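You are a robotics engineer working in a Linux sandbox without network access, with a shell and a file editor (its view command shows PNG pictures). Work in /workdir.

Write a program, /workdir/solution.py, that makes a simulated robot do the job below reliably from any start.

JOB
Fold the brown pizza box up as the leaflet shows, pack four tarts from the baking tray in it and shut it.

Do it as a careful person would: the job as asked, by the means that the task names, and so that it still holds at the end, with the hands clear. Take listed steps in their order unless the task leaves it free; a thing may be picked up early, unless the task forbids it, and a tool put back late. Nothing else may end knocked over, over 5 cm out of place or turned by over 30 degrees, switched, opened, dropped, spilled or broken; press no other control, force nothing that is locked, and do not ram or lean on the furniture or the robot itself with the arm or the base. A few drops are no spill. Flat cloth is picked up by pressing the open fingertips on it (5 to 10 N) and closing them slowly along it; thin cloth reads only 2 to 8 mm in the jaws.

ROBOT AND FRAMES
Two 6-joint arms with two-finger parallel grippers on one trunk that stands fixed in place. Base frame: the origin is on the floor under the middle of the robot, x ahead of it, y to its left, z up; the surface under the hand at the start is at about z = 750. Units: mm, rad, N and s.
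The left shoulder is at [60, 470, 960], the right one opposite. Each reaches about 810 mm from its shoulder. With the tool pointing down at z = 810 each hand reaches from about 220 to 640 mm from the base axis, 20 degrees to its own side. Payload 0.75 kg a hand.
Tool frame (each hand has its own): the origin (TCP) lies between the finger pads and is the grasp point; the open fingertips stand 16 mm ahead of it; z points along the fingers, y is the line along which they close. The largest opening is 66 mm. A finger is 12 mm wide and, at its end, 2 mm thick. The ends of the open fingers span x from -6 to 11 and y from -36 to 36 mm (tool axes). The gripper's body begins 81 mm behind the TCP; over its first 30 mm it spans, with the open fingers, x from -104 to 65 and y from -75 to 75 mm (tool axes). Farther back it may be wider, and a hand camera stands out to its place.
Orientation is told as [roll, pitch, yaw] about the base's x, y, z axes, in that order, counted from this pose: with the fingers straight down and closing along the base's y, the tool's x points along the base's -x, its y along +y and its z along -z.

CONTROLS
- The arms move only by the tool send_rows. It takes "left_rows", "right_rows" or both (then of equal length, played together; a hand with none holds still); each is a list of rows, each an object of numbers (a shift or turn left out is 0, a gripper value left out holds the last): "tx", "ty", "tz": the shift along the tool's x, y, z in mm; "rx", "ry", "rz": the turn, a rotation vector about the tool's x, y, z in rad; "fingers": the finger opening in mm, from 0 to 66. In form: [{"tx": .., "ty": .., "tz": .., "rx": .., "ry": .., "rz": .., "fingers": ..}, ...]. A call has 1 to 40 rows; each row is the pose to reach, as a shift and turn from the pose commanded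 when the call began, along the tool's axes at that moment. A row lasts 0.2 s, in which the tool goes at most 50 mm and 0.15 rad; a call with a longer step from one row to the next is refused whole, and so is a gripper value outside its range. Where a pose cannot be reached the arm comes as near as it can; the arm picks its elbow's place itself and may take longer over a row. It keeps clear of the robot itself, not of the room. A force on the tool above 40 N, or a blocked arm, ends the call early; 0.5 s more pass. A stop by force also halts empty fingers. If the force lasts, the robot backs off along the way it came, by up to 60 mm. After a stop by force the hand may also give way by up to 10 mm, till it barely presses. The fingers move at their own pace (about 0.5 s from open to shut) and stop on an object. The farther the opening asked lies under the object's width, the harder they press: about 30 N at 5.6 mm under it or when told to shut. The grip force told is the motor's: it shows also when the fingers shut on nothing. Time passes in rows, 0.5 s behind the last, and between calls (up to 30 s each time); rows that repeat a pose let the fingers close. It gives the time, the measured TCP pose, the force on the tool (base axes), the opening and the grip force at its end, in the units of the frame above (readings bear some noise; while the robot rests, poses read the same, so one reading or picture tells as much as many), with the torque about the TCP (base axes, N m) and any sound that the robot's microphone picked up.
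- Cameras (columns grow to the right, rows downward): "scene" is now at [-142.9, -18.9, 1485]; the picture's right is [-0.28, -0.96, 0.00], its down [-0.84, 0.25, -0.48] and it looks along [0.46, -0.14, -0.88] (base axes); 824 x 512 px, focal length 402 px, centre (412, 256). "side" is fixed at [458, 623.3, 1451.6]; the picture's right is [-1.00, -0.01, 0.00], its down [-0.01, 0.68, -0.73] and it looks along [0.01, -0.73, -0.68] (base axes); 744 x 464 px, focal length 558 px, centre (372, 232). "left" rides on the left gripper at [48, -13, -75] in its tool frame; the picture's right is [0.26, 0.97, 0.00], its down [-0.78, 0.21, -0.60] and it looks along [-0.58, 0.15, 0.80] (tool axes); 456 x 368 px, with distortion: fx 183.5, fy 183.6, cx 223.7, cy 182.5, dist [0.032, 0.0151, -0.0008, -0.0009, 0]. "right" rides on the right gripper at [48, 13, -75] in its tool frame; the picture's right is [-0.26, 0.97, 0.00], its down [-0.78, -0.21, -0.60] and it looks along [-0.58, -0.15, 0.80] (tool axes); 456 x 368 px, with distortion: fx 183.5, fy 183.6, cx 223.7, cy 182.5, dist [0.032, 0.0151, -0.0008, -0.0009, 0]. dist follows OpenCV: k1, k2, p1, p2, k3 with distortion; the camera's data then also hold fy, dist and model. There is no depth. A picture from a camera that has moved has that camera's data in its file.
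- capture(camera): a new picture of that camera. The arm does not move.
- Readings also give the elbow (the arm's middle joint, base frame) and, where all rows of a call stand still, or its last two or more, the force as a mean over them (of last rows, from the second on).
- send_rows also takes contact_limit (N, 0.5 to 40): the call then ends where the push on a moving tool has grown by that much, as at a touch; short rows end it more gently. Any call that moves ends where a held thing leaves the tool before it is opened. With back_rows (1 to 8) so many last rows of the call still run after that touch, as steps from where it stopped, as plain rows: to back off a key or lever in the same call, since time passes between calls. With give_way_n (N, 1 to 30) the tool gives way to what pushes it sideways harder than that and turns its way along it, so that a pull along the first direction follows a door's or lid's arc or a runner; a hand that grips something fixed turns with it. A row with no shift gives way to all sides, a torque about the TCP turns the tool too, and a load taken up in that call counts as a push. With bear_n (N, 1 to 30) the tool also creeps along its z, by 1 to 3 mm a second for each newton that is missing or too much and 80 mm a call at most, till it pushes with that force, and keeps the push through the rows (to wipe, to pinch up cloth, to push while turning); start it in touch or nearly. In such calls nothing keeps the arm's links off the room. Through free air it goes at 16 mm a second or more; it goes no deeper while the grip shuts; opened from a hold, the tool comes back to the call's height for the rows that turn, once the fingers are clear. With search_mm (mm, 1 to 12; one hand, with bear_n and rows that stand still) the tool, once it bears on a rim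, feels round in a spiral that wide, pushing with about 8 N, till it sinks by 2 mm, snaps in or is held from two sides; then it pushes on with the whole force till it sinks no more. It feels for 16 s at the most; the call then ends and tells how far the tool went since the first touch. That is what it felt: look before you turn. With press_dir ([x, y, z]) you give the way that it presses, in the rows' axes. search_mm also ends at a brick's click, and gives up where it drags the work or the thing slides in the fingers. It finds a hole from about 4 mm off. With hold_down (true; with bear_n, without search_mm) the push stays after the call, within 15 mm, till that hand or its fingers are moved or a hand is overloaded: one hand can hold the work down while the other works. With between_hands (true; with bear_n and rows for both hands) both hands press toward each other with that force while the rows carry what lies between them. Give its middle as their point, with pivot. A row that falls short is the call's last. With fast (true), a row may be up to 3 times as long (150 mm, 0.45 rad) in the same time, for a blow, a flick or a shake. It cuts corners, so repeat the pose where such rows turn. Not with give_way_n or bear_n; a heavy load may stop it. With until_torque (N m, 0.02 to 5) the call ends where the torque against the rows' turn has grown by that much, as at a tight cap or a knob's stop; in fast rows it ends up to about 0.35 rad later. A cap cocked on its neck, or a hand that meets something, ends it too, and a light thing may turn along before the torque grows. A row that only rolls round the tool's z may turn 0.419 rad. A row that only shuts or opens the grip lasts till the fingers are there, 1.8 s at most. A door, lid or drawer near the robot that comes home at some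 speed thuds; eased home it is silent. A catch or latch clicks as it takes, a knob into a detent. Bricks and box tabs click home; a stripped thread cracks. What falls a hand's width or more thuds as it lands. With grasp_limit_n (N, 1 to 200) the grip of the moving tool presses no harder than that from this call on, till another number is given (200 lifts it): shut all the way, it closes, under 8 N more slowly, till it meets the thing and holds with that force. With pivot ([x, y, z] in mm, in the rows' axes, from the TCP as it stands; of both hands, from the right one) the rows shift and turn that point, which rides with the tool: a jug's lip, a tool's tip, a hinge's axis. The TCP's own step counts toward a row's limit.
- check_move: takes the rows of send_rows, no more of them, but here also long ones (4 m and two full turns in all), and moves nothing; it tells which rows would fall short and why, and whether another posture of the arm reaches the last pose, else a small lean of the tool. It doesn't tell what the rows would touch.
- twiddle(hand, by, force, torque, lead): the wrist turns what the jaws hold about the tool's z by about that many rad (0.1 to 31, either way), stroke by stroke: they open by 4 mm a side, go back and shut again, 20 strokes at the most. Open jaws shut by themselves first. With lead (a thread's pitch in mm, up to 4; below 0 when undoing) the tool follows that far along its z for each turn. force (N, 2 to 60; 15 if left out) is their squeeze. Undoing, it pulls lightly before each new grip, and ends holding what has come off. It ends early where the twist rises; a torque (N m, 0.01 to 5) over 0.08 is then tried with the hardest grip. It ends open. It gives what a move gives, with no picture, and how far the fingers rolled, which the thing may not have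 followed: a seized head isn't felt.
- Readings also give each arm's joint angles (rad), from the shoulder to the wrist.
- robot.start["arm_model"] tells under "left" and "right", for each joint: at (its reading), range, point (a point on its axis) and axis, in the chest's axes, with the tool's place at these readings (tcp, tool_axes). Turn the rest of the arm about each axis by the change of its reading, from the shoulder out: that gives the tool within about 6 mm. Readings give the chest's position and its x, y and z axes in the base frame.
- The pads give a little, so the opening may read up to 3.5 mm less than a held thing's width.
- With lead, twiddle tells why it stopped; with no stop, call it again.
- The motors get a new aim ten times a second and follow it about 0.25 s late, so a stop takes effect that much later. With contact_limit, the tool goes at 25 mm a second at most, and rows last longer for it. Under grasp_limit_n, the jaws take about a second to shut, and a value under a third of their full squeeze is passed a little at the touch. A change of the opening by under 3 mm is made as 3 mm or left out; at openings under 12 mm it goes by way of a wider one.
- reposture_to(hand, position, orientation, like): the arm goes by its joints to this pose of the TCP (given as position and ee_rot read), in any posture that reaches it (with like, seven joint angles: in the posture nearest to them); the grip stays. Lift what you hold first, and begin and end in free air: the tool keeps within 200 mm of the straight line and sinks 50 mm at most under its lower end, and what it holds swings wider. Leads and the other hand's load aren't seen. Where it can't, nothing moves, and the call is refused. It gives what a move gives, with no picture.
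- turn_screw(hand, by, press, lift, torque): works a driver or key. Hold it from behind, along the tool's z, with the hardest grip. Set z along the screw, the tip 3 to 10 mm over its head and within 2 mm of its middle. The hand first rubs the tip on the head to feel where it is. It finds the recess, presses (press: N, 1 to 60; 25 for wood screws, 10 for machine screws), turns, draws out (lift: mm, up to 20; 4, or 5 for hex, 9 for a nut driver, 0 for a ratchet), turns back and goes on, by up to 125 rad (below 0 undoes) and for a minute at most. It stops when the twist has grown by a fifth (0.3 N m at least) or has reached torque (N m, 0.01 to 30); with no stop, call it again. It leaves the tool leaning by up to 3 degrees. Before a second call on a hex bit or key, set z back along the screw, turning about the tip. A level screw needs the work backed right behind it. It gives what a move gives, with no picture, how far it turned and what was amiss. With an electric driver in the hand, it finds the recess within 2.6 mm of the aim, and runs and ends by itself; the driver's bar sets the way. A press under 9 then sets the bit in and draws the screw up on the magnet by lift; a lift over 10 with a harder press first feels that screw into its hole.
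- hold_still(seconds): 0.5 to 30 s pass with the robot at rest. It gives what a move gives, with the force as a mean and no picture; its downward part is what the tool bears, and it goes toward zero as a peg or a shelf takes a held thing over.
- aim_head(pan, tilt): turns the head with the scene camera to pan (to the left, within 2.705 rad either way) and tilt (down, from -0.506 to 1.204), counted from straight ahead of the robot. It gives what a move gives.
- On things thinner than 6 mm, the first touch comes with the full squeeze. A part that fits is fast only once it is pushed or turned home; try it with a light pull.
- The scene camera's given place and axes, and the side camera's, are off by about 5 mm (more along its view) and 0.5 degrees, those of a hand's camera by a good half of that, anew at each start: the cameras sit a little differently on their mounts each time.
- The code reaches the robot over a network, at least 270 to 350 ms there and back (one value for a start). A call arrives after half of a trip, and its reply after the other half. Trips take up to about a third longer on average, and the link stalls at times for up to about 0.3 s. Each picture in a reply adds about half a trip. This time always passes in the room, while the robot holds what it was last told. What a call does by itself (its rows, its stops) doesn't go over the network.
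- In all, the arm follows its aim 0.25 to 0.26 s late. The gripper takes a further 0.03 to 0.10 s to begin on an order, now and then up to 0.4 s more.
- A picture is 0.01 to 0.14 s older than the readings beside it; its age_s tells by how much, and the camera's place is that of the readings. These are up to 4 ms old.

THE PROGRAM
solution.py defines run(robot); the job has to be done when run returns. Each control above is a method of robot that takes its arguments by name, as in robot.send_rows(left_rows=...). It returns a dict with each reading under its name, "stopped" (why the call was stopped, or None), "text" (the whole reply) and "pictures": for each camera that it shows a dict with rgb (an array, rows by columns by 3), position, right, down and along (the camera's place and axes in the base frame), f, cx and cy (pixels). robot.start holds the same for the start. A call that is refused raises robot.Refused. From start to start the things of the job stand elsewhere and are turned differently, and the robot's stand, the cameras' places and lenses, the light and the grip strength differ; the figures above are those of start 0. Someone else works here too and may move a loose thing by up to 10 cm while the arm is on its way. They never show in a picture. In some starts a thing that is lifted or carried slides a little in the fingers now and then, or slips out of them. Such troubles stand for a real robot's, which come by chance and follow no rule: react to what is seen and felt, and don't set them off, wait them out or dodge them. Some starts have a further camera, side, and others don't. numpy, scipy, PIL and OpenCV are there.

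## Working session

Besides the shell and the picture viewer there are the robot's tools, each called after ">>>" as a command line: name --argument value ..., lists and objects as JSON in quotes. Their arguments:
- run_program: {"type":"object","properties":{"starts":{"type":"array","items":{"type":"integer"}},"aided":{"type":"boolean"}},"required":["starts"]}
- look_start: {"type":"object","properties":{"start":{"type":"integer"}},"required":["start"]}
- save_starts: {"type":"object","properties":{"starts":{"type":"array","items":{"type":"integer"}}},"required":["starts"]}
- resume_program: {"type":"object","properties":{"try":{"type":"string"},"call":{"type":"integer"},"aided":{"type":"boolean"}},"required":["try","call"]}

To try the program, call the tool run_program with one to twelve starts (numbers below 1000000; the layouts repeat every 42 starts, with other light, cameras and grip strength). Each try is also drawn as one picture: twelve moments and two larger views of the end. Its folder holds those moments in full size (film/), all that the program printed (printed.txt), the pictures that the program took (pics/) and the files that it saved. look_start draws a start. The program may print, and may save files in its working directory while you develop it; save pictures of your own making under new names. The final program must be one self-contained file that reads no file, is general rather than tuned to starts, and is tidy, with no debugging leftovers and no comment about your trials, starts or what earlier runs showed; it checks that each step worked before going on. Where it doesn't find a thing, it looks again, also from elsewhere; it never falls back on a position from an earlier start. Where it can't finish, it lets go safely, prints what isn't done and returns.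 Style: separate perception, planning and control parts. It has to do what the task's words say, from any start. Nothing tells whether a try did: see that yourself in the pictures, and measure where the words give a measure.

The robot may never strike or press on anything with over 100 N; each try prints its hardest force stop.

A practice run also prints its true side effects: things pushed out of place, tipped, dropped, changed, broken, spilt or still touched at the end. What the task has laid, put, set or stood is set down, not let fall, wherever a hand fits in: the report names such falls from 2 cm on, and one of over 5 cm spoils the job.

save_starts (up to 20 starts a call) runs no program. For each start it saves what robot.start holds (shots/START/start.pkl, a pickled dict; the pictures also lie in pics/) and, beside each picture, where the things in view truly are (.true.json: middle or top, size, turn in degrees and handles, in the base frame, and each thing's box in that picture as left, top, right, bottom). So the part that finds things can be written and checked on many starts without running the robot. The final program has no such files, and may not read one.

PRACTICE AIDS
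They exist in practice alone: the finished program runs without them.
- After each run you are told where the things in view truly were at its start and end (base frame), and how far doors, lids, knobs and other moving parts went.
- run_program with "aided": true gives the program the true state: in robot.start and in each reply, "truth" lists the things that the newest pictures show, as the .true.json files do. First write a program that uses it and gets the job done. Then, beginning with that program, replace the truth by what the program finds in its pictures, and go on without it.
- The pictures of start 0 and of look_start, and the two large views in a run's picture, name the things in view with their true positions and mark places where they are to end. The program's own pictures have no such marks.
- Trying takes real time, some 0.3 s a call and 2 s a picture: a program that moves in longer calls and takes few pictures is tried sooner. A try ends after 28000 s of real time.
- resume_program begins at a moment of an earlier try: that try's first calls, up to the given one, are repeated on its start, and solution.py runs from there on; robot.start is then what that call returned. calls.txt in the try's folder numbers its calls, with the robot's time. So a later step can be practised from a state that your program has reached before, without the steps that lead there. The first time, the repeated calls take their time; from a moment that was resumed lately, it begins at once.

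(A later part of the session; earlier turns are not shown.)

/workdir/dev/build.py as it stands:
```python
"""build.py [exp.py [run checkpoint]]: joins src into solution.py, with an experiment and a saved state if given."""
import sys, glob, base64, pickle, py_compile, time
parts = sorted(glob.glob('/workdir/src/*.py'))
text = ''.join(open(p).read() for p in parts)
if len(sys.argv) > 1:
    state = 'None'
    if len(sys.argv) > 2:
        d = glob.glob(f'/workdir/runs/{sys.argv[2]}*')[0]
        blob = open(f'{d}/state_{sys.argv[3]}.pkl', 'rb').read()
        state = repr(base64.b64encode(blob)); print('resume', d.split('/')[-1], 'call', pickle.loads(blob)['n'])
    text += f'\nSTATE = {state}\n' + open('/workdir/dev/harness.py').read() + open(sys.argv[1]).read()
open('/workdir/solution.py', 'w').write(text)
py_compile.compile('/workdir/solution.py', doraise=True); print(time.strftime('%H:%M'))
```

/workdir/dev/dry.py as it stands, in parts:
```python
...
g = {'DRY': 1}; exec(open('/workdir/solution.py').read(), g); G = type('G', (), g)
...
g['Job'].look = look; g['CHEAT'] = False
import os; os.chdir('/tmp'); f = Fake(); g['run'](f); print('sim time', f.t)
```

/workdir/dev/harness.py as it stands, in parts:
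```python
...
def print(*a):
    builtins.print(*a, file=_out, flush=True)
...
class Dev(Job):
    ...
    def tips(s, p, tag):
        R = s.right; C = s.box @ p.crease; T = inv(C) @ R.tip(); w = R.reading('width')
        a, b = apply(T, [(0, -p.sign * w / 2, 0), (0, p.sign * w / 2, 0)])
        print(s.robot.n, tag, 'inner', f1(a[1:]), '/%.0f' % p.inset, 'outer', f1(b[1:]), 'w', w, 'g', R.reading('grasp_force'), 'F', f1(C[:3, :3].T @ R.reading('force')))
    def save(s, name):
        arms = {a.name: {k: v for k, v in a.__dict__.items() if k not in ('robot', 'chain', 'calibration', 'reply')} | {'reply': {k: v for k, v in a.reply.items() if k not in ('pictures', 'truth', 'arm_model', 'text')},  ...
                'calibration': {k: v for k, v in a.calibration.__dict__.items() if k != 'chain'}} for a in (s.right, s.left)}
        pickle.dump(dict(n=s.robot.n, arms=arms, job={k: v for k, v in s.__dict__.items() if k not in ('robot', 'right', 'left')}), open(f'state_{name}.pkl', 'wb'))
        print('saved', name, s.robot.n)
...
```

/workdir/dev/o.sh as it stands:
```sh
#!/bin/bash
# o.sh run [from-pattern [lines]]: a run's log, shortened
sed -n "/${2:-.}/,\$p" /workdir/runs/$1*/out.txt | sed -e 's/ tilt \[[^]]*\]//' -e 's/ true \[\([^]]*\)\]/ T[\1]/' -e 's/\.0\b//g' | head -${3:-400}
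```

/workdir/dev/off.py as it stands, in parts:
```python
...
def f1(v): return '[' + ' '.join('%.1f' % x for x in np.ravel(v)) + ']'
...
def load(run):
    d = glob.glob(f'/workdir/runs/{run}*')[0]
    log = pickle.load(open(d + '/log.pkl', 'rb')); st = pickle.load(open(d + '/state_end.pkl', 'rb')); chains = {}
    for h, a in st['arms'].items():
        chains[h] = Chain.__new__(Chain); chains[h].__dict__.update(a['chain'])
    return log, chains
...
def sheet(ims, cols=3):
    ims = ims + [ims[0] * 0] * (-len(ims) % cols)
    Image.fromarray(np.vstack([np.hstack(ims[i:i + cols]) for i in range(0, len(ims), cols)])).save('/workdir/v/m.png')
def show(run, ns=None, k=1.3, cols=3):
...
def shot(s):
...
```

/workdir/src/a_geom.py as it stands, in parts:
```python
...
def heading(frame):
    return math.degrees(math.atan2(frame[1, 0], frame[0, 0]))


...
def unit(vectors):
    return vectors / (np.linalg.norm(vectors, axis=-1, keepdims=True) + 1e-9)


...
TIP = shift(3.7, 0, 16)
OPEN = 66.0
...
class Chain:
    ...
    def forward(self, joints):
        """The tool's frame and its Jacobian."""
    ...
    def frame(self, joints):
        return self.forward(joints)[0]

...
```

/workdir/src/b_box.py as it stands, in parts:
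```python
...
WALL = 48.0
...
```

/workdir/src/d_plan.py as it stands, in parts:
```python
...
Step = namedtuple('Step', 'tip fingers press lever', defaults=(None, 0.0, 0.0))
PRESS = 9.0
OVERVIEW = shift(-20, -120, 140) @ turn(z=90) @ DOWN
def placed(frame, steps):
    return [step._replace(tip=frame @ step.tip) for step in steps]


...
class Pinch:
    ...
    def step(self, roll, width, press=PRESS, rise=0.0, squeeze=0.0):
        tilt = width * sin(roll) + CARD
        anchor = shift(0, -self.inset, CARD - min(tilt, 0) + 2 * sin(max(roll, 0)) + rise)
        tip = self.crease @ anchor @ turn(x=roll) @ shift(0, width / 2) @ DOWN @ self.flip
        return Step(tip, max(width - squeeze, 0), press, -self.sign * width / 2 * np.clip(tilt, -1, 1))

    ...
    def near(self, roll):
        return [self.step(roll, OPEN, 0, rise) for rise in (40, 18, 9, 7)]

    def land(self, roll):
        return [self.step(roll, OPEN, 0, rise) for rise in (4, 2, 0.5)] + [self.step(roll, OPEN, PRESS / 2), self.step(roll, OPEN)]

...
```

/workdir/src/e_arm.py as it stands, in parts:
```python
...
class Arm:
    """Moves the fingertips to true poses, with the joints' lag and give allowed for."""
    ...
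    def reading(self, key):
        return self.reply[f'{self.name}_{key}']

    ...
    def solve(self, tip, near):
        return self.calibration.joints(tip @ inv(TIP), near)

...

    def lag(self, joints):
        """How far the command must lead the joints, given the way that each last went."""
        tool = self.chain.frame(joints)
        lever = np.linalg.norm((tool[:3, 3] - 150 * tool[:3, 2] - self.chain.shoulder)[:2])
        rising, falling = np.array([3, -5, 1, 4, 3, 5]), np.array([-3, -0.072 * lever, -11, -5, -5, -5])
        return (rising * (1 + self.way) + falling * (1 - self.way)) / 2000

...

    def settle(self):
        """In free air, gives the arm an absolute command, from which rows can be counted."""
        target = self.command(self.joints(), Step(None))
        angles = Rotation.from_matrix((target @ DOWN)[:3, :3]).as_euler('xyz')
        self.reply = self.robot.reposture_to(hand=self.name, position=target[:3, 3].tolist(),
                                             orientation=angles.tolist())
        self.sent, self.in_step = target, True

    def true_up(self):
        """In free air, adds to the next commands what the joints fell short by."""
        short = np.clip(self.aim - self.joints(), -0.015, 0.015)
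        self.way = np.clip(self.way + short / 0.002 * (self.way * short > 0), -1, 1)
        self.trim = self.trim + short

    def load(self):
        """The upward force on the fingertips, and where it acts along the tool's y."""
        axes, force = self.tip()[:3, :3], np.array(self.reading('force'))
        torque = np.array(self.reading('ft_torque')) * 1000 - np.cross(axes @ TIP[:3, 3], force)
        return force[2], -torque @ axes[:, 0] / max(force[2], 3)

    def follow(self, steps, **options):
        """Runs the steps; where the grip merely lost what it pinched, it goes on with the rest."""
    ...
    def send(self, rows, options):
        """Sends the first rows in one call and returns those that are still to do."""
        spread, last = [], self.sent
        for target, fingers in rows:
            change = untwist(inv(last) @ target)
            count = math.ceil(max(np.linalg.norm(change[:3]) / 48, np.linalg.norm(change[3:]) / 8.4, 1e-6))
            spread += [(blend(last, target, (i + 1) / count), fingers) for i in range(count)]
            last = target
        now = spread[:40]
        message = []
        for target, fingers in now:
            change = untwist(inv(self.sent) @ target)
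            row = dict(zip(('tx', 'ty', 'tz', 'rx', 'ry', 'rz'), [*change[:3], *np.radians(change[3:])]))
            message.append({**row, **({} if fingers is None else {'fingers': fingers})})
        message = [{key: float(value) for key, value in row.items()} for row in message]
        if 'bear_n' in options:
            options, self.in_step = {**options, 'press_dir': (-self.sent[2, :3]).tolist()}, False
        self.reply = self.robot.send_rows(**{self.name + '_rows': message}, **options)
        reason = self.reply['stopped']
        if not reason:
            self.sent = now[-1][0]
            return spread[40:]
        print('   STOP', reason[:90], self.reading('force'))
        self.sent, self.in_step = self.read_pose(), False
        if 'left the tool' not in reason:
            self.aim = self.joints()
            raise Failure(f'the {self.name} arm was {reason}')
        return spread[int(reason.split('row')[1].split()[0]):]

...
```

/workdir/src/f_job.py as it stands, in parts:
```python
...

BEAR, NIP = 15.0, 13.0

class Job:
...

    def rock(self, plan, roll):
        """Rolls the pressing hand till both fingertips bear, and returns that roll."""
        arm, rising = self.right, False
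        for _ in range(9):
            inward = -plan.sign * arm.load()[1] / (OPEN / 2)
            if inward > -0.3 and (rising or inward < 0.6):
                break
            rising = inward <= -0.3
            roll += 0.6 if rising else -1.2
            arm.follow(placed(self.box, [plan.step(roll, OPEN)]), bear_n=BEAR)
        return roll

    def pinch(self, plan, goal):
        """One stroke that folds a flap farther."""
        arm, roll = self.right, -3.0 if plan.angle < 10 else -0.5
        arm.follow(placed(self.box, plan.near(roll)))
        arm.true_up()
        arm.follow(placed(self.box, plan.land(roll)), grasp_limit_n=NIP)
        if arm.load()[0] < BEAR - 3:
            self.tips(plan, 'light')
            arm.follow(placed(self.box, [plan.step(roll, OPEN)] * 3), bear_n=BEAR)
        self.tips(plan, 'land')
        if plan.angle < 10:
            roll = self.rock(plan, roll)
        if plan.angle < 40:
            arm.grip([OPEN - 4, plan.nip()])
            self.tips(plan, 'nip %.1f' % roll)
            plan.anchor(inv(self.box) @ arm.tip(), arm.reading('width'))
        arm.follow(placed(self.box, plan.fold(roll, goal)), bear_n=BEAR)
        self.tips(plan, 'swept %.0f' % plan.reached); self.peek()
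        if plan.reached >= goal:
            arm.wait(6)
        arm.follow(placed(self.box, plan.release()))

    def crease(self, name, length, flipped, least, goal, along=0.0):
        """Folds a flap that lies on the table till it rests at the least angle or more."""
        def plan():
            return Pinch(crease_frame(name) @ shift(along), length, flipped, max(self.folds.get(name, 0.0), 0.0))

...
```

View /workdir/start0/pics/000_scene.png

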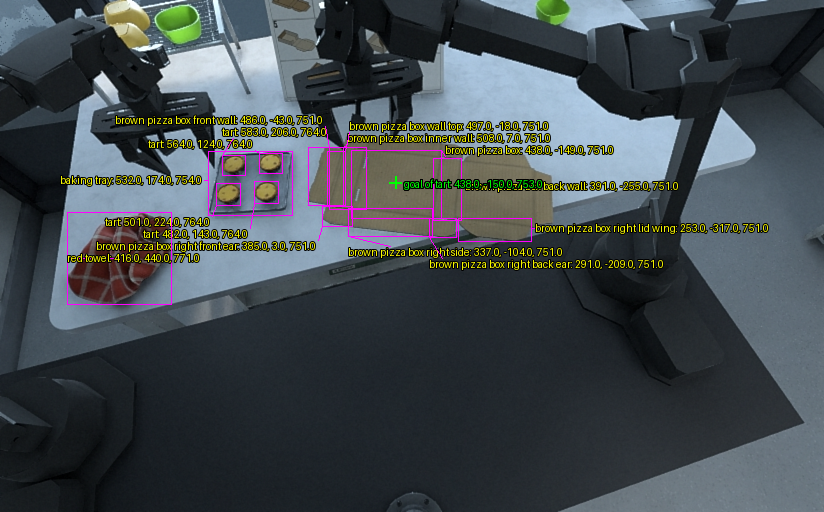

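```bash
cd /workdir && cat > /tmp/a.py <<'E'
exec(open('/workdir/dev/off.py').read())
K=Arm.STIFFNESS
for run in ('020_start0','020_start5'):
    log,ch=load(run); c=ch['right']
    for M in log['moves']:
        F=np.array(M['force'])
        if F[2]<5: continue
        T,J=c.forward(M['joints']); r=unit(np.r_[(T[:3,3]-c.shoulder)[:2],0]); t=np.cross([0,0,1],r)
        lever=T[:3,:3]@TIP[:3,3]; Jt=J[:3]+np.cross(J[3:].T,lever).T
        C=Jt@np.diag(1/K)@Jt.T/1000
        qc=c.solve(M['sent'],M['joints'])[0]
        tau=J.T@np.r_[-F,-np.array(M['torque'])*1000]/1000
        if M['ok'] or M['n']%4==0: print(M['n'],int(M['ok']),'Frtz',f1([F@r,F@t,F[2]]),'C z',f1([C[2]@r,C[2]@t,C[2,2]]),'e',f1((qc-M['joints'])*1000) if M['ok'] else '','tau/K',f1(tau/K*1000),'lean %.0f'%np.degrees(np.arccos(-T[2,2])))
E
python3 /tmp/a.py | head -60
```

```text
18 1 Frtz [0.3 -0.9 17.1] C z [0.7 -0.0 0.8] e [1.9 9.7 7.4 -4.8 -8.0 5.7] tau/K [3.7 24.9 14.2 -3.8 -3.8 6.5] lean 1
20 0 Frtz [-4.9 -0.1 14.8] C z [0.6 -0.0 0.8] e  tau/K [1.2 19.6 4.9 5.4 -11.0 -7.5] lean 2
29 1 Frtz [0.2 -0.5 14.8] C z [0.7 -0.0 0.8] e [3.5 7.3 5.3 -4.3 -2.2 5.1] tau/K [2.7 21.6 12.3 -4.1 -3.3 0.3] lean 1
32 0 Frtz [-2.8 -0.2 15.5] C z [0.7 -0.0 0.8] e  tau/K [0.7 21.8 9.0 6.1 -7.2 -0.5] lean 2
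40 1 Frtz [-3.3 -0.4 18.1] C z [0.6 0.0 0.8] e [0.9 12.9 -2.2 4.2 -1.7 -4.5] tau/K [2.0 25.2 9.9 8.4 -9.8 -0.7] lean 3
41 1 Frtz [-2.8 -0.3 16.0] C z [0.6 0.0 0.8] e [5.4 11.4 -0.0 6.6 -0.9 0.4] tau/K [1.2 22.9 9.6 4.8 -6.6 -0.0] lean 3
51 1 Frtz [-2.5 0.0 18.7] C z [0.7 0.0 0.8] e [0.2 12.0 0.5 3.5 -4.0 -7.9] tau/K [-0.1 27.5 12.6 6.9 -7.1 -3.7] lean 3
52 1 Frtz [-2.2 -1.2 14.4] C z [0.7 0.0 0.8] e [4.5 11.3 2.1 7.4 -0.9 -1.0] tau/K [5.8 21.3 9.5 7.8 -5.1 1.8] lean 3
63 1 Frtz [0.2 -1.2 13.9] C z [0.7 0.0 0.9] e [2.0 10.5 4.6 4.5 -1.4 -2.8] tau/K [6.5 22.9 13.6 8.4 0.1 -1.6] lean 3
64 0 Frtz [-0.5 0.4 13.0] C z [0.4 0.2 1.2] e  tau/K [-3.0 20.4 8.0 -23.1 -21.0 -3.2] lean 42
74 1 Frtz [2.2 0.4 14.5] C z [0.7 0.0 0.9] e [3.5 12.6 1.2 2.1 4.1 -1.8] tau/K [-1.6 25.8 18.0 3.4 5.4 -6.4] lean 3
84 1 Frtz [0.4 -0.1 5.7] C z [0.7 -0.0 1.0] e [-1.5 -7.6 1.0 2.5 -2.6 -4.5] tau/K [1.5 9.3 6.1 1.5 -0.5 -7.7] lean 2
91 1 Frtz [-7.1 0.5 15.6] C z [0.7 0.0 1.2] e [1.9 14.1 -1.2 1.1 -2.8 3.0] tau/K [-3.0 25.7 7.6 -1.9 -14.6 1.0] lean 7
92 0 Frtz [-1.2 0.1 8.3] C z [0.7 0.0 1.2] e  tau/K [-0.0 14.9 7.3 -2.2 -3.3 -4.2] lean 6
102 1 Frtz [-7.8 0.1 17.1] C z [0.7 0.0 1.2] e [-2.3 8.2 9.1 1.2 -8.9 -2.9] tau/K [-0.1 28.6 8.7 -2.0 -15.5 -0.8] lean 7
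104 0 Frtz [-2.0 -0.1 9.5] C z [0.7 0.0 1.2] e  tau/K [0.7 14.4 4.8 -3.0 -12.9 -5.6] lean 6
11 1 Frtz [-5.8 0.1 21.3] C z [0.7 0.0 0.8] e [-5.3 16.3 2.5 -1.7 -12.7 11.6] tau/K [-3.3 26.9 7.2 -7.4 -18.0 20.4] lean 2
12 0 Frtz [-5.2 1.6 14.2] C z [0.7 0.0 0.8] e  tau/K [-9.6 17.8 3.2 -3.6 -13.0 14.3] lean 3
21 1 Frtz [0.2 0.1 15.3] C z [0.7 0.0 0.8] e [3.1 9.0 8.5 7.0 -4.3 1.7] tau/K [-0.1 23.6 14.4 4.0 2.0 -0.3] lean 5
22 1 Frtz [2.4 -1.2 15.8] C z [0.7 0.0 0.8] e [4.3 8.8 7.5 9.2 -1.6 -0.5] tau/K [6.2 25.4 18.4 5.1 5.9 -0.5] lean 5
32 1 Frtz [-2.4 -0.2 19.2] C z [0.7 0.0 0.8] e [4.1 18.4 0.7 4.6 -2.7 -5.2] tau/K [1.6 27.6 13.0 5.4 -5.3 -4.9] lean 5
33 1 Frtz [-1.1 -1.1 19.2] C z [0.7 0.0 0.8] e [7.2 19.4 -2.3 9.5 4.3 -3.2] tau/K [5.3 28.2 15.1 5.7 -3.0 0.5] lean 5
43 1 Frtz [-1.5 1.6 17.7] C z [0.7 0.0 0.8] e [-2.7 9.2 6.0 2.4 -3.7 -3.5] tau/K [-8.1 26.8 14.0 0.7 -2.0 -1.7] lean 5
44 1 Frtz [-1.2 -0.3 14.1] C z [0.7 0.0 0.8] e [5.1 8.5 7.0 5.2 -1.3 7.4] tau/K [1.0 21.6 11.5 3.9 -0.6 6.5] lean 5
54 1 Frtz [-0.3 0.0 5.8] C z [0.7 -0.0 0.9] e [3.3 -0.9 -7.2 3.9 4.1 7.2] tau/K [-0.4 8.6 4.9 1.9 -1.5 3.2] lean 1
61 1 Frtz [-4.2 0.1 11.3] C z [0.7 0.0 1.2] e [-2.7 8.3 3.5 0.1 -2.1 2.2] tau/K [-0.7 20.0 7.8 -1.4 -6.7 5.5] lean 9
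64 0 Frtz [-1.4 -0.4 11.7] C z [0.8 0.0 1.2] e  tau/K [1.9 19.2 8.3 -4.5 -11.4 -3.8] lean 8
73 1 Frtz [-7.1 0.7 15.5] C z [0.7 0.0 1.3] e [-3.3 10.2 2.8 -1.3 -5.9 0.1] tau/K [-4.8 26.5 8.5 -4.9 -15.2 7.3] lean 9
76 0 Frtz [0.4 0.4 5.3] C z [0.8 0.0 1.3] e  tau/K [-3.6 9.7 5.6 -3.7 -2.5 6.2] lean 7
84 1 Frtz [2.7 0.5 7.7] C z [0.8 0.0 1.4] e [1.3 10.4 -3.5 -1.2 5.7 1.7] tau/K [-4.3 18.0 13.6 -5.3 8.3 8.0] lean 8
96 1 Frtz [-0.6 -0.1 11.3] C z [0.8 0.1 1.4] e [1.7 8.2 7.7 -1.6 -4.4 4.4] tau/K [0.6 23.5 13.6 -3.5 0.6 6.0] lean 9
100 0 Frtz [-3.3 -0.4 11.5] C z [1.1 -0.1 1.8] e  tau/K [2.8 19.6 8.8 2.1 -13.3 5.0] lean 48
107 1 Frtz [-5.5 0.8 12.7] C z [0.8 0.1 1.5] e [-0.6 9.7 4.4 -2.0 -2.6 2.0] tau/K [-5.6 23.8 9.5 -5.6 -9.9 6.3] lean 9
108 0 Frtz [4.6 0.2 6.2] C z [0.8 0.1 1.5] e  tau/K [-1.7 14.7 12.0 -5.8 6.4 -4.5] lean 8
117 1 Frtz [-4.2 -0.3 10.9] C z [0.8 0.1 1.5] e [3.5 4.2 5.7 -1.5 2.7 6.9] tau/K [2.2 21.5 9.7 -2.4 -6.1 4.4] lean 9
120 0 Frtz [4.8 0.1 7.2] C z [0.8 0.1 1.5] e  tau/K [-1.1 17.0 13.2 -3.7 6.5 -1.3] lean 8
128 1 Frtz [3.6 -0.4 14.4] C z [0.8 0.1 1.5] e [-3.5 2.2 25.8 1.2 -9.6 -4.8] tau/K [2.7 34.5 23.6 -5.7 12.0 4.6] lean 9
138 1 Frtz [2.4 0.2 15.4] C z [0.8 0.1 1.6] e [-0.6 11.1 5.6 -2.6 2.7 3.5] tau/K [-2.1 35.9 23.2 -6.2 8.4 11.9] lean 9
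140 0 Frtz [2.2 -0.5 9.0] C z [0.8 0.1 1.6] e  tau/K [3.8 18.8 11.5 -3.8 -1.5 -8.5] lean 8
149 1 Frtz [5.4 0.4 11.6] C z [0.7 0.1 1.6] e [-3.1 6.0 2.8 -2.1 0.4 2.5] tau/K [-3.1 30.0 21.9 -8.0 16.0 4.9] lean 9
```

```bash
cd /workdir && cat > /tmp/a.py <<'E'
exec(open('/workdir/dev/off.py').read())
K=Arm.STIFFNESS
rows=[]
for d in sorted(glob.glob('/workdir/runs/01[5-9]*')+glob.glob('/workdir/runs/020*')):
    try: log,ch=load(d.split('/')[-1])
    except Exception as e: continue
    c=ch['right']
    for M in log.get('moves',[]):
        if not M['ok']: continue
        F=np.array(M['force'])
        T,J=c.forward(M['joints']); r=unit(np.r_[(T[:3,3]-c.shoulder)[:2],0])
        qc=c.solve(M['sent'],M['joints'])[0]
        tau=J.T@np.r_[-F,-np.array(M['torque'])*1000]/1000
        lever=np.linalg.norm((T[:3, 3] - 150 * T[:3, 2] - c.shoulder)[:2])
        rows.append(np.r_[F[2],F@r,lever,(qc-M['joints'])[1:3]*1000,(tau/K*1000)[1:3],M['way'][1:3]])
R=np.array(rows); free=R[np.abs(R[:,0])<3]; print(len(R),len(free),'free Fz sd',free[:,0].std(),'Fr sd',free[:,1].std())
import matplotlib; matplotlib.use('Agg'); import matplotlib.pyplot as P
f,a=P.subplots(1,2,figsize=(11,4.5))
a[0].scatter(R[:,5]/R[:,2]*400,(R[:,3]-R[:,5])/R[:,2]*400,c=R[:,7],s=10,cmap='coolwarm'); a[0].set_title('shoulder: e-tau/K vs tau/K (per 400 lever)'); a[0].grid()
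a[1].scatter(R[:,6],R[:,4]-R[:,6],c=R[:,8],s=10,cmap='coolwarm'); a[1].set_title('elbow'); a[1].grid()
P.savefig('/workdir/v/m.png',dpi=80)
E
python3 /tmp/a.py
```

```text
601 354 free Fz sd 1.2371290819523393 Fr sd 2.964485824253232Traceback (most recent call last):
  File "/tmp/a.py", line 17, in <module>
    import matplotlib; matplotlib.use('Agg'); import matplotlib.pyplot as P
    ^^^^^^^^^^^^^^^^^
ModuleNotFoundError: No module named 'matplotlib'
```

```bash
cd /workdir && sed -i '/^import matplotlib/,$d' /tmp/a.py && cat >> /tmp/a.py <<'E'
print('shoulder: bins of tau/K (norm. to lever 400) -> e-tau/K for way>0.5 / way<-0.5')
x=R[:,5]/R[:,2]*400; y=(R[:,3]-R[:,5])/R[:,2]*400
for lo,hi in ((-20,-6),(-6,-3),(-3,0),(0,3),(3,6),(6,12),(12,18),(18,24),(24,30),(30,50)):
    s=(x>=lo)&(x<hi); o=''
    for w in (R[:,7]>.5,R[:,7]<-.5):
        v=y[s&w]; o+='  n%3d %6.1f +-%4.1f'%(len(v),v.mean(),v.std()) if len(v) else '  n  0              '
    print(lo,hi,o)
print('elbow'); x=R[:,6]; y=R[:,4]-R[:,6]
for lo,hi in ((-20,-6),(-6,-3),(-3,0),(0,3),(3,6),(6,12),(12,18),(18,24),(24,50)):
    s=(x>=lo)&(x<hi); o=''
    for w in (R[:,8]>.5,R[:,8]<-.5):
        v=y[s&w]; o+='  n%3d %6.1f +-%4.1f'%(len(v),v.mean(),v.std()) if len(v) else '  n  0              '
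    print(lo,hi,o)
E
python3 /tmp/a.py; sed -n 1,30p runs/020_start0/calls.txt | cut -c1-200
```

```text
601 354 free Fz sd 1.2371290819523393 Fr sd 2.964485824253232
shoulder: bins of tau/K (norm. to lever 400) -> e-tau/K for way>0.5 / way<-0.5
-20 -6   n  0                n  0              
-6 -3   n  1   -4.6 +- 0.0  n  4  -23.3 +- 4.1
-3 0   n 59   -3.1 +- 3.2  n109  -27.1 +- 4.4
0 3   n103   -5.2 +- 2.9  n 63  -27.4 +- 5.0
3 6   n 13   -8.0 +- 2.5  n  5  -21.5 +- 0.8
6 12   n  9   -7.5 +- 3.2  n 18  -22.6 +- 2.6
12 18   n 96   -8.1 +- 2.3  n  3  -19.5 +- 3.1
18 24   n 73  -11.9 +- 2.9  n  5  -20.5 +- 3.8
24 30   n 29  -10.7 +- 3.8  n  1  -27.6 +- 0.0
30 50   n 10   -5.3 +- 3.2  n  0              
elbow
-20 -6   n  1    8.9 +- 0.0  n  4  -10.3 +- 6.9
-6 -3   n  7   -3.5 +- 7.5  n 65  -11.0 +- 5.7
-3 0   n 19   -4.5 +- 7.2  n 24  -12.2 +- 6.1
0 3   n 89   -2.7 +- 4.6  n 35  -10.1 +- 3.3
3 6   n149   -4.1 +- 5.3  n 33  -10.3 +- 3.8
6 12   n 60   -8.2 +- 4.8  n 35  -11.8 +- 3.6
12 18   n 33  -11.5 +- 6.0  n  5  -17.0 +- 3.6
18 24   n  9   -9.5 +- 6.7  n  0              
24 50   n  0                n  0              
1 1.6 s reposture_to
2 4.6 s send_rows
3 4.9 s capture
4 9.1 s send_rows
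5 9.4 s capture
6 13.6 s send_rows
7 14.0 s capture
8 20.5 s send_rows
9 20.9 s capture
10 23.4 s send_rows
11 23.8 s capture
12 28.8 s send_rows
13 30.4 s send_rows
14 30.8 s capture
15 33.0 s send_rows
16 33.3 s capture
17 35.2 s send_rows
18 37.1 s send_rows
19 38.2 s send_rows
20 39.4 s send_rows
21 45.4 s send_rows
22 47.9 s send_rows
23 48.3 s capture
24 50.9 s send_rows
25 52.0 s reposture_to
26 53.5 s send_rows
27 53.9 s capture
28 56.1 s send_rows
29 57.9 s send_rows
30 59.0 s send_rows
```

```bash
cd /workdir && python3 - <<'E'
import re
p='src/e_arm.py'; s=open(p).read()
a=s.index('    def lag(self'); b=s.index('    def settle(self')
s=s[:a]+'''    def lag(self, joints, give):
        """How far the command must lead the joints for their weight and for their friction, which grows with the load."""
        tool = self.chain.frame(joints)
        lever = np.linalg.norm((tool[:3, 3] - 150 * tool[:3, 2] - self.chain.shoulder)[:2])
        sag = np.array([0, 0.041 * lever, 5.5, 0.5, 1, 0])
        friction = np.array([3, 3.5, 2.5, 4.5, 4, 5]) + np.array([0, 0.48, 0.5, 0, 0, 0]) * np.abs(sag - 1000 * give)
        return (self.way * friction - sag) / 1000

    def tip_jacobian(self, joints, lever=0.0):
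        tool, jacobian = self.chain.forward(joints)
        return jacobian[:3] + np.cross(jacobian[3:].T, tool[:3, :3] @ (TIP[:3, 3] + (0, lever, 0))).T

    def give(self, joints, force, lever=0.0):
        """How far the joints give when the fingertips push with this force."""
        return self.tip_jacobian(joints, lever).T @ force / 1000 / self.STIFFNESS

    def command(self, joints, step):
        """The pose to send so that the joints come to these angles and the tips press as asked."""
        self.way = np.clip(self.way + (joints - self.aim) / 0.002, -1, 1)
        self.aim = joints
        give = self.give(joints, np.array([0, 0, -step.press]), step.lever)
        return self.chain.frame(joints + self.trim + self.lag(joints, give) + give)

'''+s[b:]
s=s.replace('''    def load(self):''','''    def correct_push(self, force, slack):
        """In contact, adds to the next commands what the push lacks of this force; False if that is within slack."""
        lacking = force + np.array(self.reading('force'))
        if np.linalg.norm(lacking) < slack:
            return False
        self.trim = self.trim + self.give(self.aim, 0.8 * lacking)
        return True

    def load(self):''')
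s=s.replace('''            options, self.in_step = {**options, 'press_dir': (-self.sent[2, :3]).tolist()}, False
''','''            way = unit(self.tip_jacobian(self.aim) @ self.give(self.aim, np.array([0, 0, -1.0])))
            options = {**options, 'press_dir': (way @ self.sent[:3, :3]).tolist(), 'bear_n': -options['bear_n'] * way[2]}
            self.in_step = False
''')
open(p,'w').write(s)
p='src/d_plan.py'; s=open(p).read()
s=s.replace('PRESS = 9.0','PRESS = 14.0')
open(p,'w').write(s)
p='src/f_job.py'; s=open(p).read()
a=s.index('    def rock(self'); b=s.index('        if plan.angle < 40:')
s=s[:a]+'''    def bear(self, plan, roll):
        """Settles the press straight down and, on a flat flap, rolls till both fingertips bear; returns the roll."""
        arm, rising, level = self.right, False, plan.angle >= 10
        push = (self.box @ plan.crease)[:3, :3] @ (0, -1.5, -BEAR)
        for _ in range(12):
            force, lever = arm.load()
            inward = -plan.sign * lever / (OPEN / 2)
            self.tips(plan, 'bear %.1f %.2f' % (roll, inward))
            if force > 6 and not level:
                level = inward > -0.3 and (rising or inward < 0.6)
                rising = inward <= -0.3
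                roll += 0 if level else 0.6 if rising else -1.2
            if not arm.correct_push(push, 3.5) and level:
                break
            arm.follow(placed(self.box, [plan.step(roll, OPEN)]))
        return roll

    def pinch(self, plan, goal):
        """One stroke that folds a flap farther."""
        arm, roll = self.right, -3.0 if plan.angle < 10 else -0.5
        arm.follow(placed(self.box, plan.near(roll)))
        arm.true_up()
        arm.follow(placed(self.box, plan.land(roll)), grasp_limit_n=NIP)
        roll = self.bear(plan, roll)
'''+s[b:]
s=s.replace("BEAR, NIP = 15.0, 13.0","BEAR, NIP = 16.0, 13.0")
open(p,'w').write(s)
p='src/d_plan.py'; s=open(p).read()
s=s.replace("[self.step(roll, OPEN, PRESS / 2), self.step(roll, OPEN)]","[self.step(roll, OPEN, press) for press in (5, 10, PRESS)]")
open(p,'w').write(s)
E
cat > dev/x2.py <<'E'
def exp(j):
    j.crease('far side', WALL, 1, 80, 148); j.save('sides')
E
python3 dev/build.py dev/x2.py 020_start0 moved && python3 dev/dry.py 0 && cut -c1-150 /tmp/out.txt 2>/dev/null | head -3
```

```text
resume 020_start0 call 87
18:50
89 look 99/0 box [430.6 -320.0 750.9 0.1] tilt [0.0 -0.1] true [438.0 -149.0 -24.0] ns=83(0)
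91 bear -3.0 0.09 inner [-22.4 -9.3] /12 outer [43.4 -15.1] w 66.0 g 0.1 F [-0.4 -0.1 -0.3]
92 bear -3.0 0.10 inner [-33.9 -23.5] /12 outer [31.6 -31.7] w 66.0 g 0.1 F [-0.4 -0.1 -0.3]
93 bear -3.0 0.11 inner [-45.8 -37.1] /12 outer [19.3 -47.9] w 66.0 g 0.1 F [-0.4 -0.1 -0.3]
94 bear -3.0 0.12 inner [-58.1 -50.2] /12 outer [6.5 -63.4] w 66.0 g 0.1 F [-0.4 -0.1 -0.3]
95 bear -3.0 0.12 inner [-70.8 -62.7] /12 outer [-6.7 -78.4] w 66.0 g 0.1 F [-0.4 -0.1 -0.3]
96 bear -3.0 0.13 inner [-83.8 -74.6] /12 outer [-20.3 -92.7] w 66.0 g 0.1 F [-0.4 -0.1 -0.3]
97 bear -3.0 0.14 inner [-97.1 -86.0] /12 outer [-34.4 -106.5] w 66.0 g 0.1 F [-0.4 -0.1 -0.3]
98 bear -3.0 0.15 inner [-110.7 -96.8] /12 outer [-48.8 -119.6] w 66.0 g 0.1 F [-0.4 -0.1 -0.3]
99 bear -3.0 0.15 inner [-124.6 -107.0] /12 outer [-63.6 -132.1] w 66.0 g 0.1 F [-0.4 -0.1 -0.3]
100 bear -3.0 0.16 inner [-138.7 -116.5] /12 outer [-78.7 -144.0] w 66.0 g 0.1 F [-0.4 -0.1 -0.3]
101 bear -3.0 0.17 inner [-153.0 -125.5] /12 outer [-94.1 -155.2] w 66.0 g 0.1 F [-0.4 -0.1 -0.3]
102 bear -3.0 0.18 inner [-167.5 -133.8] /12 outer [-109.7 -165.7] w 66.0 g 0.1 F [-0.4 -0.1 -0.3]
104 nip -3.0 inner [-176.6 -144.8] /12 outer [-131.2 -172.1] w 53.0 g 0.1 F [-0.4 -0.1 -0.3]
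105 swept 50 inner [-121.8 -68.1] /5 outer [-82.6 -50.7] w 44.33834963238357 g 0.1 F [-0.4 -0.1 -0.3]
106 peek  [438.0 -149.0 -24.0] 
110 look 99/0 box [430.6 -320.0 750.9 0.1] tilt [0.0 -0.1] true [438.0 -149.0 -24.0] ns=83(0) fs=34(?)
112 bear -0.5 0.09 inner [-25.6 -7.4] /19 outer [40.4 -9.3] w 66.0 g 0.1 F [-0.4 -0.1 -0.3]
113 bear -0.5 0.10 inner [-37.5 -21.4] /19 outer [28.3 -25.9] w 66.0 g 0.1 F [-0.4 -0.1 -0.3]
114 bear -0.5 0.11 inner [-49.8 -34.8] /19 outer [15.8 -41.8] w 66.0 g 0.1 F [-0.4 -0.1 -0.3]
115 bear -0.5 0.11 inner [-62.5 -47.6] /19 outer [2.8 -57.3] w 66.0 g 0.1 F [-0.4 -0.1 -0.3]
116 bear -0.5 0.12 inner [-75.6 -59.9] /19 outer [-10.7 -72.0] w 66.0 g 0.1 F [-0.4 -0.1 -0.3]
117 bear -0.5 0.13 inner [-88.9 -71.5] /19 outer [-24.6 -86.2] w 66.0 g 0.1 F [-0.4 -0.1 -0.3]
118 bear -0.5 0.14 inner [-102.6 -82.6] /19 outer [-38.8 -99.8] w 66.0 g 0.1 F [-0.4 -0.1 -0.3]
119 bear -0.5 0.14 inner [-116.5 -93.0] /19 outer [-53.5 -112.7] w 66.0 g 0.1 F [-0.4 -0.1 -0.3]
120 bear -0.5 0.15 inner [-130.6 -102.8] /19 outer [-68.5 -124.9] w 66.0 g 0.1 F [-0.4 -0.1 -0.3]
121 bear -0.5 0.16 inner [-145.0 -111.9] /19 outer [-83.7 -136.4] w 66.0 g 0.1 F [-0.4 -0.1 -0.3]
122 bear -0.5 0.17 inner [-159.5 -120.4] /19 outer [-99.3 -147.3] w 66.0 g 0.1 F [-0.4 -0.1 -0.3]
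123 bear -0.5 0.18 inner [-174.2 -128.2] /19 outer [-115.1 -157.5] w 66.0 g 0.1 F [-0.4 -0.1 -0.3]
125 nip -0.5 inner [-183.4 -138.5] /19 outer [-136.8 -163.8] w 53.0 g 0.1 F [-0.4 -0.1 -0.3]
126 swept 97 inner [-120.7 -60.7] /15 outer [-93.7 -47.8] w 30.994374237402013 g 0.1 F [-0.4 -0.1 -0.3]
127 peek  [438.0 -149.0 -24.0] 
131 look 99/0 box [430.6 -320.0 750.9 0.1] tilt [0.0 -0.1] true [438.0 -149.0 -24.0] ns=83(0) fs=64(?)
133 look 99/0 box [430.6 -320.0 750.9 0.1] tilt [0.0 -0.1] true [438.0 -149.0 -24.0] ns=83(0) fs=64(?)
135 bear -0.5 0.09 inner [-43.4 -6.6] /37 outer [22.6 -8.4] w 66.0 g 0.1 F [-0.4 -0.1 -0.3]
136 bear -0.5 0.10 inner [-55.0 -19.6] /37 outer [10.8 -23.9] w 66.0 g 0.1 F [-0.4 -0.1 -0.3]
137 bear -0.5 0.11 inner [-67.0 -32.1] /37 outer [-1.4 -38.9] w 66.0 g 0.1 F [-0.4 -0.1 -0.3]
138 bear -0.5 0.11 inner [-79.4 -44.0] /37 outer [-14.0 -53.3] w 66.0 g 0.1 F [-0.4 -0.1 -0.3]
139 bear -0.5 0.12 inner [-92.0 -55.3] /37 outer [-27.1 -67.1] w 66.0 g 0.1 F [-0.4 -0.1 -0.3]
140 bear -0.5 0.13 inner [-105.0 -66.1] /37 outer [-40.5 -80.3] w 66.0 g 0.1 F [-0.4 -0.1 -0.3]
141 bear -0.5 0.14 inner [-118.1 -76.3] /37 outer [-54.3 -92.9] w 66.0 g 0.1 F [-0.4 -0.1 -0.3]
142 bear -0.5 0.14 inner [-131.5 -85.9] /37 outer [-68.4 -104.9] w 66.0 g 0.1 F [-0.4 -0.1 -0.3]
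143 bear -0.5 0.15 inner [-145.2 -95.0] /37 outer [-82.7 -116.3] w 66.0 g 0.1 F [-0.4 -0.1 -0.3]
144 bear -0.5 0.16 inner [-159.0 -103.4] /37 outer [-97.4 -127.1] w 66.0 g 0.1 F [-0.4 -0.1 -0.3]
145 bear -0.5 0.17 inner [-172.9 -111.2] /37 outer [-112.3 -137.2] w 66.0 g 0.1 F [-0.4 -0.1 -0.3]
146 bear -0.5 0.17 inner [-187.0 -118.4] /37 outer [-127.4 -146.6] w 66.0 g 0.1 F [-0.4 -0.1 -0.3]
148 swept 148 inner [-193.4 -127.9] /37 outer [-170.7 -122.4] w 23.570916470435478 g 0.1 F [-0.4 -0.1 -0.3]
149 peek  [438.0 -149.0 -24.0] 
154 look 99/0 box [430.6 -320.0 750.9 0.1] tilt [0.0 -0.1] true [438.0 -149.0 -24.0] ns=83(0) fs=96(?)
saved sides 154
saved end 154
real 0 s
sim time 97.60000000000036
```

```bash
cd /workdir && python3 - <<'E'
p='dev/dry.py'; s=open(p).read()
s=s.replace("import os; os.chdir","_p = g['print']\ng['print'] = lambda *a: _p(*a) if len(sys.argv) > 2 or any(k in str(a[0]) for k in ('Traceback', 'FAIL')) else None\ng['Arm'].correct_push = lambda *a: False\ng['Arm'].load = lambda s: (15.0, 0.0)\nimport os; os.chdir")
open(p,'w').write(s)
E
python3 dev/dry.py 0
```

```text
sim time 53.20000000000004
```

>>> resume_program --try "020_start0" --call 87 --aided true

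```text
start 0: the program ran to its end; ended at 295 s after 61 calls; force stops 0; side effects: none; picture: runs/021_start0/film.png
truly, at the start (base frame, mm): brown pizza box middle [438.0, -149.0, 751.0], turned 156.0 degrees; tart middle [501.0, 224.0, 764.0], turned 87.0 degrees; brown pizza box inside top [438.0, -150.0, 753.0], turned 156.0 degrees; tart middle [564.0, 124.0, 764.0], turned 37.0 degrees; tart middle [583.0, 206.0, 764.0], turned 137.0 degrees; tart middle [482.0, 143.0, 764.0], turned -13.0 degrees; baking tray middle [532.0, 174.0, 754.0], turned -13.0 degrees; brown pizza box right front ear middle [385.0, 3.0, 751.0], turned to -0.0 degrees (shut 90.0, open 0.0); brown pizza box right side middle [337.0, -104.0, 751.0], turned to 0.0 degrees (shut 90.0, open 0.0); red towel middle [416.0, 440.0, 771.0], its own corners [[446.0, 491.0, 751.0], [460.0, 377.0, 751.0], [414.0, 402.0, 787.0], [389.0, 546.0, 751.0]], 27% lying open; brown pizza box right back ear middle [291.0, -209.0, 751.0], turned to 0.0 degrees (shut 90.0, open 0.0); brown pizza box inner wall middle [508.0, 7.0, 751.0], turned to 0.0 degrees (shut 90.0, open 0.0); brown pizza box wall top middle [497.0, -18.0, 751.0], turned to -0.0 degrees (shut 90.0, open 0.0); brown pizza box front wall middle [486.0, -43.0, 751.0], turned to -0.0 degrees (shut 90.0, open 0.0); brown pizza box back wall middle [391.0, -255.0, 751.0], turned to -0.0 degrees (shut 90.0, open 0.0); brown pizza box right lid wing middle [253.0, -317.0, 751.0], turned to 0.0 degrees (shut 90.0, open 0.0)
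truly, at the end (base frame, mm): brown pizza box middle [339.0, -321.0, 751.0], turned -179.0 degrees; tart middle [501.0, 224.0, 764.0], turned 87.0 degrees; brown pizza box inside top [339.0, -323.0, 753.0], turned -179.0 degrees; tart middle [564.0, 124.0, 764.0], turned 37.0 degrees; tart middle [583.0, 206.0, 764.0], turned 137.0 degrees; tart middle [482.0, 143.0, 764.0], turned -13.0 degrees; brown pizza box back wall middle [341.0, -437.0, 752.0], turned to 0.0 degrees (shut 90.0, open 0.0); brown pizza box left back ear middle [432.0, -434.0, 775.0], turned to -1.0 degrees (shut 90.0, open 0.0); brown pizza box right back ear middle [250.0, -438.0, 775.0], turned to -0.9 degrees (shut 90.0, open 0.0); brown pizza box left side middle [430.0, -319.0, 775.0], turned to 80.9 degrees (shut 90.0, open 0.0); brown pizza box lid middle [344.0, -547.0, 752.0], turned to -0.0 degrees (shut 90.0, open 0.0); brown pizza box right side middle [248.0, -323.0, 775.0], turned to 79.6 degrees (shut 90.0, open 0.0); brown pizza box left lid wing middle [444.0, -548.0, 752.0], turned to 0.1 degrees (shut 90.0, open 0.0); brown pizza box right lid wing middle [243.0, -552.0, 752.0], turned to 0.2 degrees (shut 90.0, open 0.0); brown pizza box lid flap middle [346.0, -653.0, 752.0], turned to 0.0 degrees (shut 90.0, open 0.0); brown pizza box front wall middle [337.0, -205.0, 752.0], turned to 0.0 degrees (shut 90.0, open 0.0)
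truly, parts that move: brown pizza box right front ear turns from 90 (shut) to 0 (open) degrees: -0 at the start, -5.8 to -0 on the way, -0.8 at the end; brown pizza box right side turns from 90 (shut) to 0 (open) degrees: 0 at the start, 0 to 138.5 on the way, 79.6 at the end; brown pizza box right back ear turns from 90 (shut) to 0 (open) degrees: 0 at the start, -5.8 to 0.1 on the way, -0.9 at the end; brown pizza box inner wall turns from 90 (shut) to 0 (open) degrees: 0 at the start, 0 to 0 on the way, -0 at the end; brown pizza box wall top turns from 90 (shut) to 0 (open) degrees: -0 at the start, -0 to -0 on the way, -0 at the end; brown pizza box front wall turns from 90 (shut) to 0 (open) degrees: -0 at the start, -0 to 0.7 on the way, 0 at the end; brown pizza box back wall turns from 90 (shut) to 0 (open) degrees: -0 at the start, -0.2 to 0.2 on the way, 0 at the end; brown pizza box right lid wing turns from 90 (shut) to 0 (open) degrees: 0 at the start, 0 to 0.2 on the way, 0.2 at the end
```

```bash
cd /workdir && dev/o.sh 021 | cut -c1-170
```

```text
89 look 75/0 box [431.9 -317.8 750.5 -0.1] T[425 -310 0] ns=83(81)
91 bear -3 -0.82 inner [-13.4 2.8] /12 outer [51.6 -0.9] w 65.1 g 0.1 F [1.8 -1.6 15.8]
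92 bear -2.4 -0.68 inner [-13.6 2.4] /12 outer [51.7 -1] w 65.4 g 0.1 F [-1.8 1.4 12.9]
93 bear -1.8 1.26 inner [-13.7 2.1] /12 outer [52 -0.5] w 65.7 g 0.1 F [0.8 3.4 16]
94 nip -1.8 inner [-12.6 2.1] /12 outer [48.3 -0.3] w 60.9 g 11.3 F [1.7 -1.7 14.9]
95 swept 57 inner [-12.9 2.7] /13 outer [20.8 36.9] w 48 g 0.1 F [2.3 -1.8 20.2]
96 peek  [425 -309 0] fs=7 ns=81
100 look 72/0 box [428.2 -319.4 750.6 -0] T[421 -311 1] ns=83(81) fs=7(7)
102 bear -3 -0.84 inner [-14.6 3.1] /12 outer [50.4 -0.9] w 65.1 g 0 F [0.4 0 19.1]
103 bear -2.4 -0.95 inner [-14.8 2.5] /12 outer [50.5 -0.9] w 65.4 g 0.1 F [-0.8 -3.6 14.4]
104 bear -1.8 1.33 inner [-15 2.2] /12 outer [50.6 -0.7] w 65.7 g 0.1 F [-0.6 4.9 15]
105 bear -1.8 1.01 inner [-15 2.2] /12 outer [51 -0.6] w 66 g 0.1 F [1.2 0.7 15.1]
106 nip -1.8 inner [-14.1 2] /12 outer [47.7 -0.5] w 61.8 g 11.5 F [1.7 -0.8 18]
107 swept 66 inner [-13 3.1] /15 outer [19.7 36.2] w 46.5 g 2.5 F [1 3.6 15.9]
108 peek  [409 -310 -1] fs=50 ns=80
112 look 150/24 box [413.7 -320.8 751.3 -1.3] T[408 -310 -1] ns=82(80) fs=19(23)
114 look 76/1 box [414.6 -318.2 750.4 -1.6] T[408 -310 -1] ns=82(80) fs=20(23)
116 bear -0.5 1.08 inner [-15.8 2.1] /14 outer [50.2 1.4] w 66 g 0.9 F [-0.6 -2.9 17.6]
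117 bear -0.5 0.80 inner [-15.8 2.2] /14 outer [49.6 1.3] w 65.4 g 0.1 F [1 0.7 16.4]
118 nip -0.5 inner [-15.4 2] /14 outer [43.4 0.8] w 58.8 g 11.7 F [0.5 0.4 18.9]
119 swept 80 inner [-11.7 3] /15 outer [16.7 32.8] w 41.1 g 0 F [2.3 -1.6 21.3]
120 peek  [394 -311 -2] fs=70 ns=80
124 look 141/25 box [394.6 -324.4 750.7 -1.5] T[389 -314 -1] ns=83(80) fs=37(36)
126 look 77/0 box [396 -322.6 750.6 -1.6] T[389 -314 -1] ns=83(80) fs=37(36)
128 bear -0.5 0.73 inner [-21.7 1.9] /21 outer [43.7 1.3] w 65.4 g 0 F [-0.3 -1.4 14.4]
129 nip -0.5 inner [-19.2 1.7] /21 outer [35.7 0.7] w 54.9 g 6.3 F [0.7 -2.6 18.9]
130 swept 148 inner [-16.8 2.6] /18 outer [-7.8 10.5] w 12 g 0 F [-0.5 5.2 12.7]
131 peek  [372 -317 -1] fs=113 ns=80
136 look 153/14 box [371.3 -327.4 751 -1.1] T[364 -317 -1] ns=82(80) fs=69(66)
138 look 77/2 box [372.4 -326.7 750.7 -0.8] T[364 -317 -1] ns=82(80) fs=68(66)
140 bear -0.5 0.68 inner [-39.3 1.8] /40 outer [26.4 1.5] w 65.7 g 0 F [-0.3 -1.1 12.5]
141 bear -0.5 1.15 inner [-39.3 1.8] /40 outer [26.1 1.7] w 65.4 g 0.1 F [-1.4 4.1 17.2]
142 swept 148 inner [-41.3 3] /40 outer [-21.6 18.2] w 24.9 g 4.3 F [-0.5 0.7 9.5]
143 peek  [360 -318 -1] fbe=-2 ffe=-2 fs=137 ns=80
148 look 154/13 box [346.4 -331.1 750.8 0.5] T[339 -321 1] ns=82(80) fs=83(81)
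saved sides 148
saved end 148
real 77 s
```

```bash
cd /workdir && ls runs/021_start0/film && python3 -c "
from PIL import Image; import glob
print(Image.open(glob.glob('runs/021_start0/film/*')[0]).size)"; python3 - <<'E'
exec(open('/workdir/dev/off.py').read())
for s in range(20):
    st,th,B=shot(s); T=np.array(sorted(th.get('tarts',[])))
    dl=np.linalg.norm(T[:,:2]-(60,470),axis=1); dr=np.linalg.norm(T[:,:2]-(60,-470),axis=1)
    tr=th['baking tray']
    print(s,'box',f1([*B[:2,3],heading(B)]),'tray',tr['centre'][:2],tr['yaw'],'L',np.int32(dl),'R',np.int32(dr),'side' in st['pictures'])
E
```

```text
00_0s.png
01_29s.png
02_51s.png
03_72s.png
04_90s.png
05_110s.png
06_133s.png
07_158s.png
08_189s.png
09_223s.png
10_265s.png
11_295s.png
(640, 400)
0 box [438.0 -149.0 -24.0] tray [532.0, 174.0] -13.0 L [533 504 611 585] R [744 822 779 854] True
1 box [333.0 -138.0 -7.0] tray [447.0, 225.0] -6.0 L [442 401 514 479] R [741 819 775 851] True
2 box [375.0 -146.0 -16.0] tray [424.0, 236.0] 10.0 L [373 434 440 492] R [804 735 853 787] True
3 box [511.0 -267.0 -14.0] tray [565.0, 100.0] -125.0 L [585 585 670 669] R [715 799 725 809] True
4 box [426.0 -236.0 -22.0] tray [411.0, 84.0] 136.0 L [484 478 568 563] R [625 705 606 690] True
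5 box [415.0 -205.0 -23.0] tray [473.0, 84.0] 84.0 L [560 506 624 576] R [634 708 679 749] True
6 box [366.0 -313.0 -12.0] tray [352.0, 10.0] 92.0 L [488 563 533 603] R [576 503 620 552] True
7 box [450.0 -150.0 -37.0] tray [410.0, 133.0] -178.0 L [426 490 488 545] R [712 638 754 685] True
8 box [371.0 -208.0 -10.0] tray [442.0, 228.0] 158.0 L [422 405 503 488] R [749 833 760 843] True
9 box [323.0 -152.0 9.0] tray [436.0, 146.0] 16.0 L [438 511 487 554] R [721 662 781 727] True
10 box [418.0 -247.0 18.0] tray [536.0, 68.0] 99.0 L [563 630 621 682] R [715 659 777 726] True
11 box [421.0 -241.0 -32.0] tray [543.0, 151.0] -86.0 L [519 574 589 637] R [792 727 846 785] True
12 box [434.0 -283.0 -5.0] tray [353.0, 53.0] -112.0 L [501 452 568 525] R [553 637 565 647] True
13 box [357.0 -168.0 -20.0] tray [431.0, 132.0] -109.0 L [483 447 557 526] R [657 740 677 757] True
14 box [409.0 -345.0 28.0] tray [379.0, 46.0] 38.0 L [490 574 489 573] R [584 552 660 634] True
15 box [439.0 -242.0 -19.0] tray [479.0, 66.0] -43.0 L [542 541 625 624] R [644 726 636 719] True
16 box [392.0 -313.0 9.0] tray [420.0, 53.0] 87.0 L [555 491 610 552] R [577 651 624 692] True
17 box [392.0 -259.0 9.0] tray [431.0, 62.0] 180.0 L [556 491 610 551] R [591 662 640 707] TrueTraceback (most recent call last):
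  File "<stdin>", line 5, in <module>
KeyError: 'baking tray'
```

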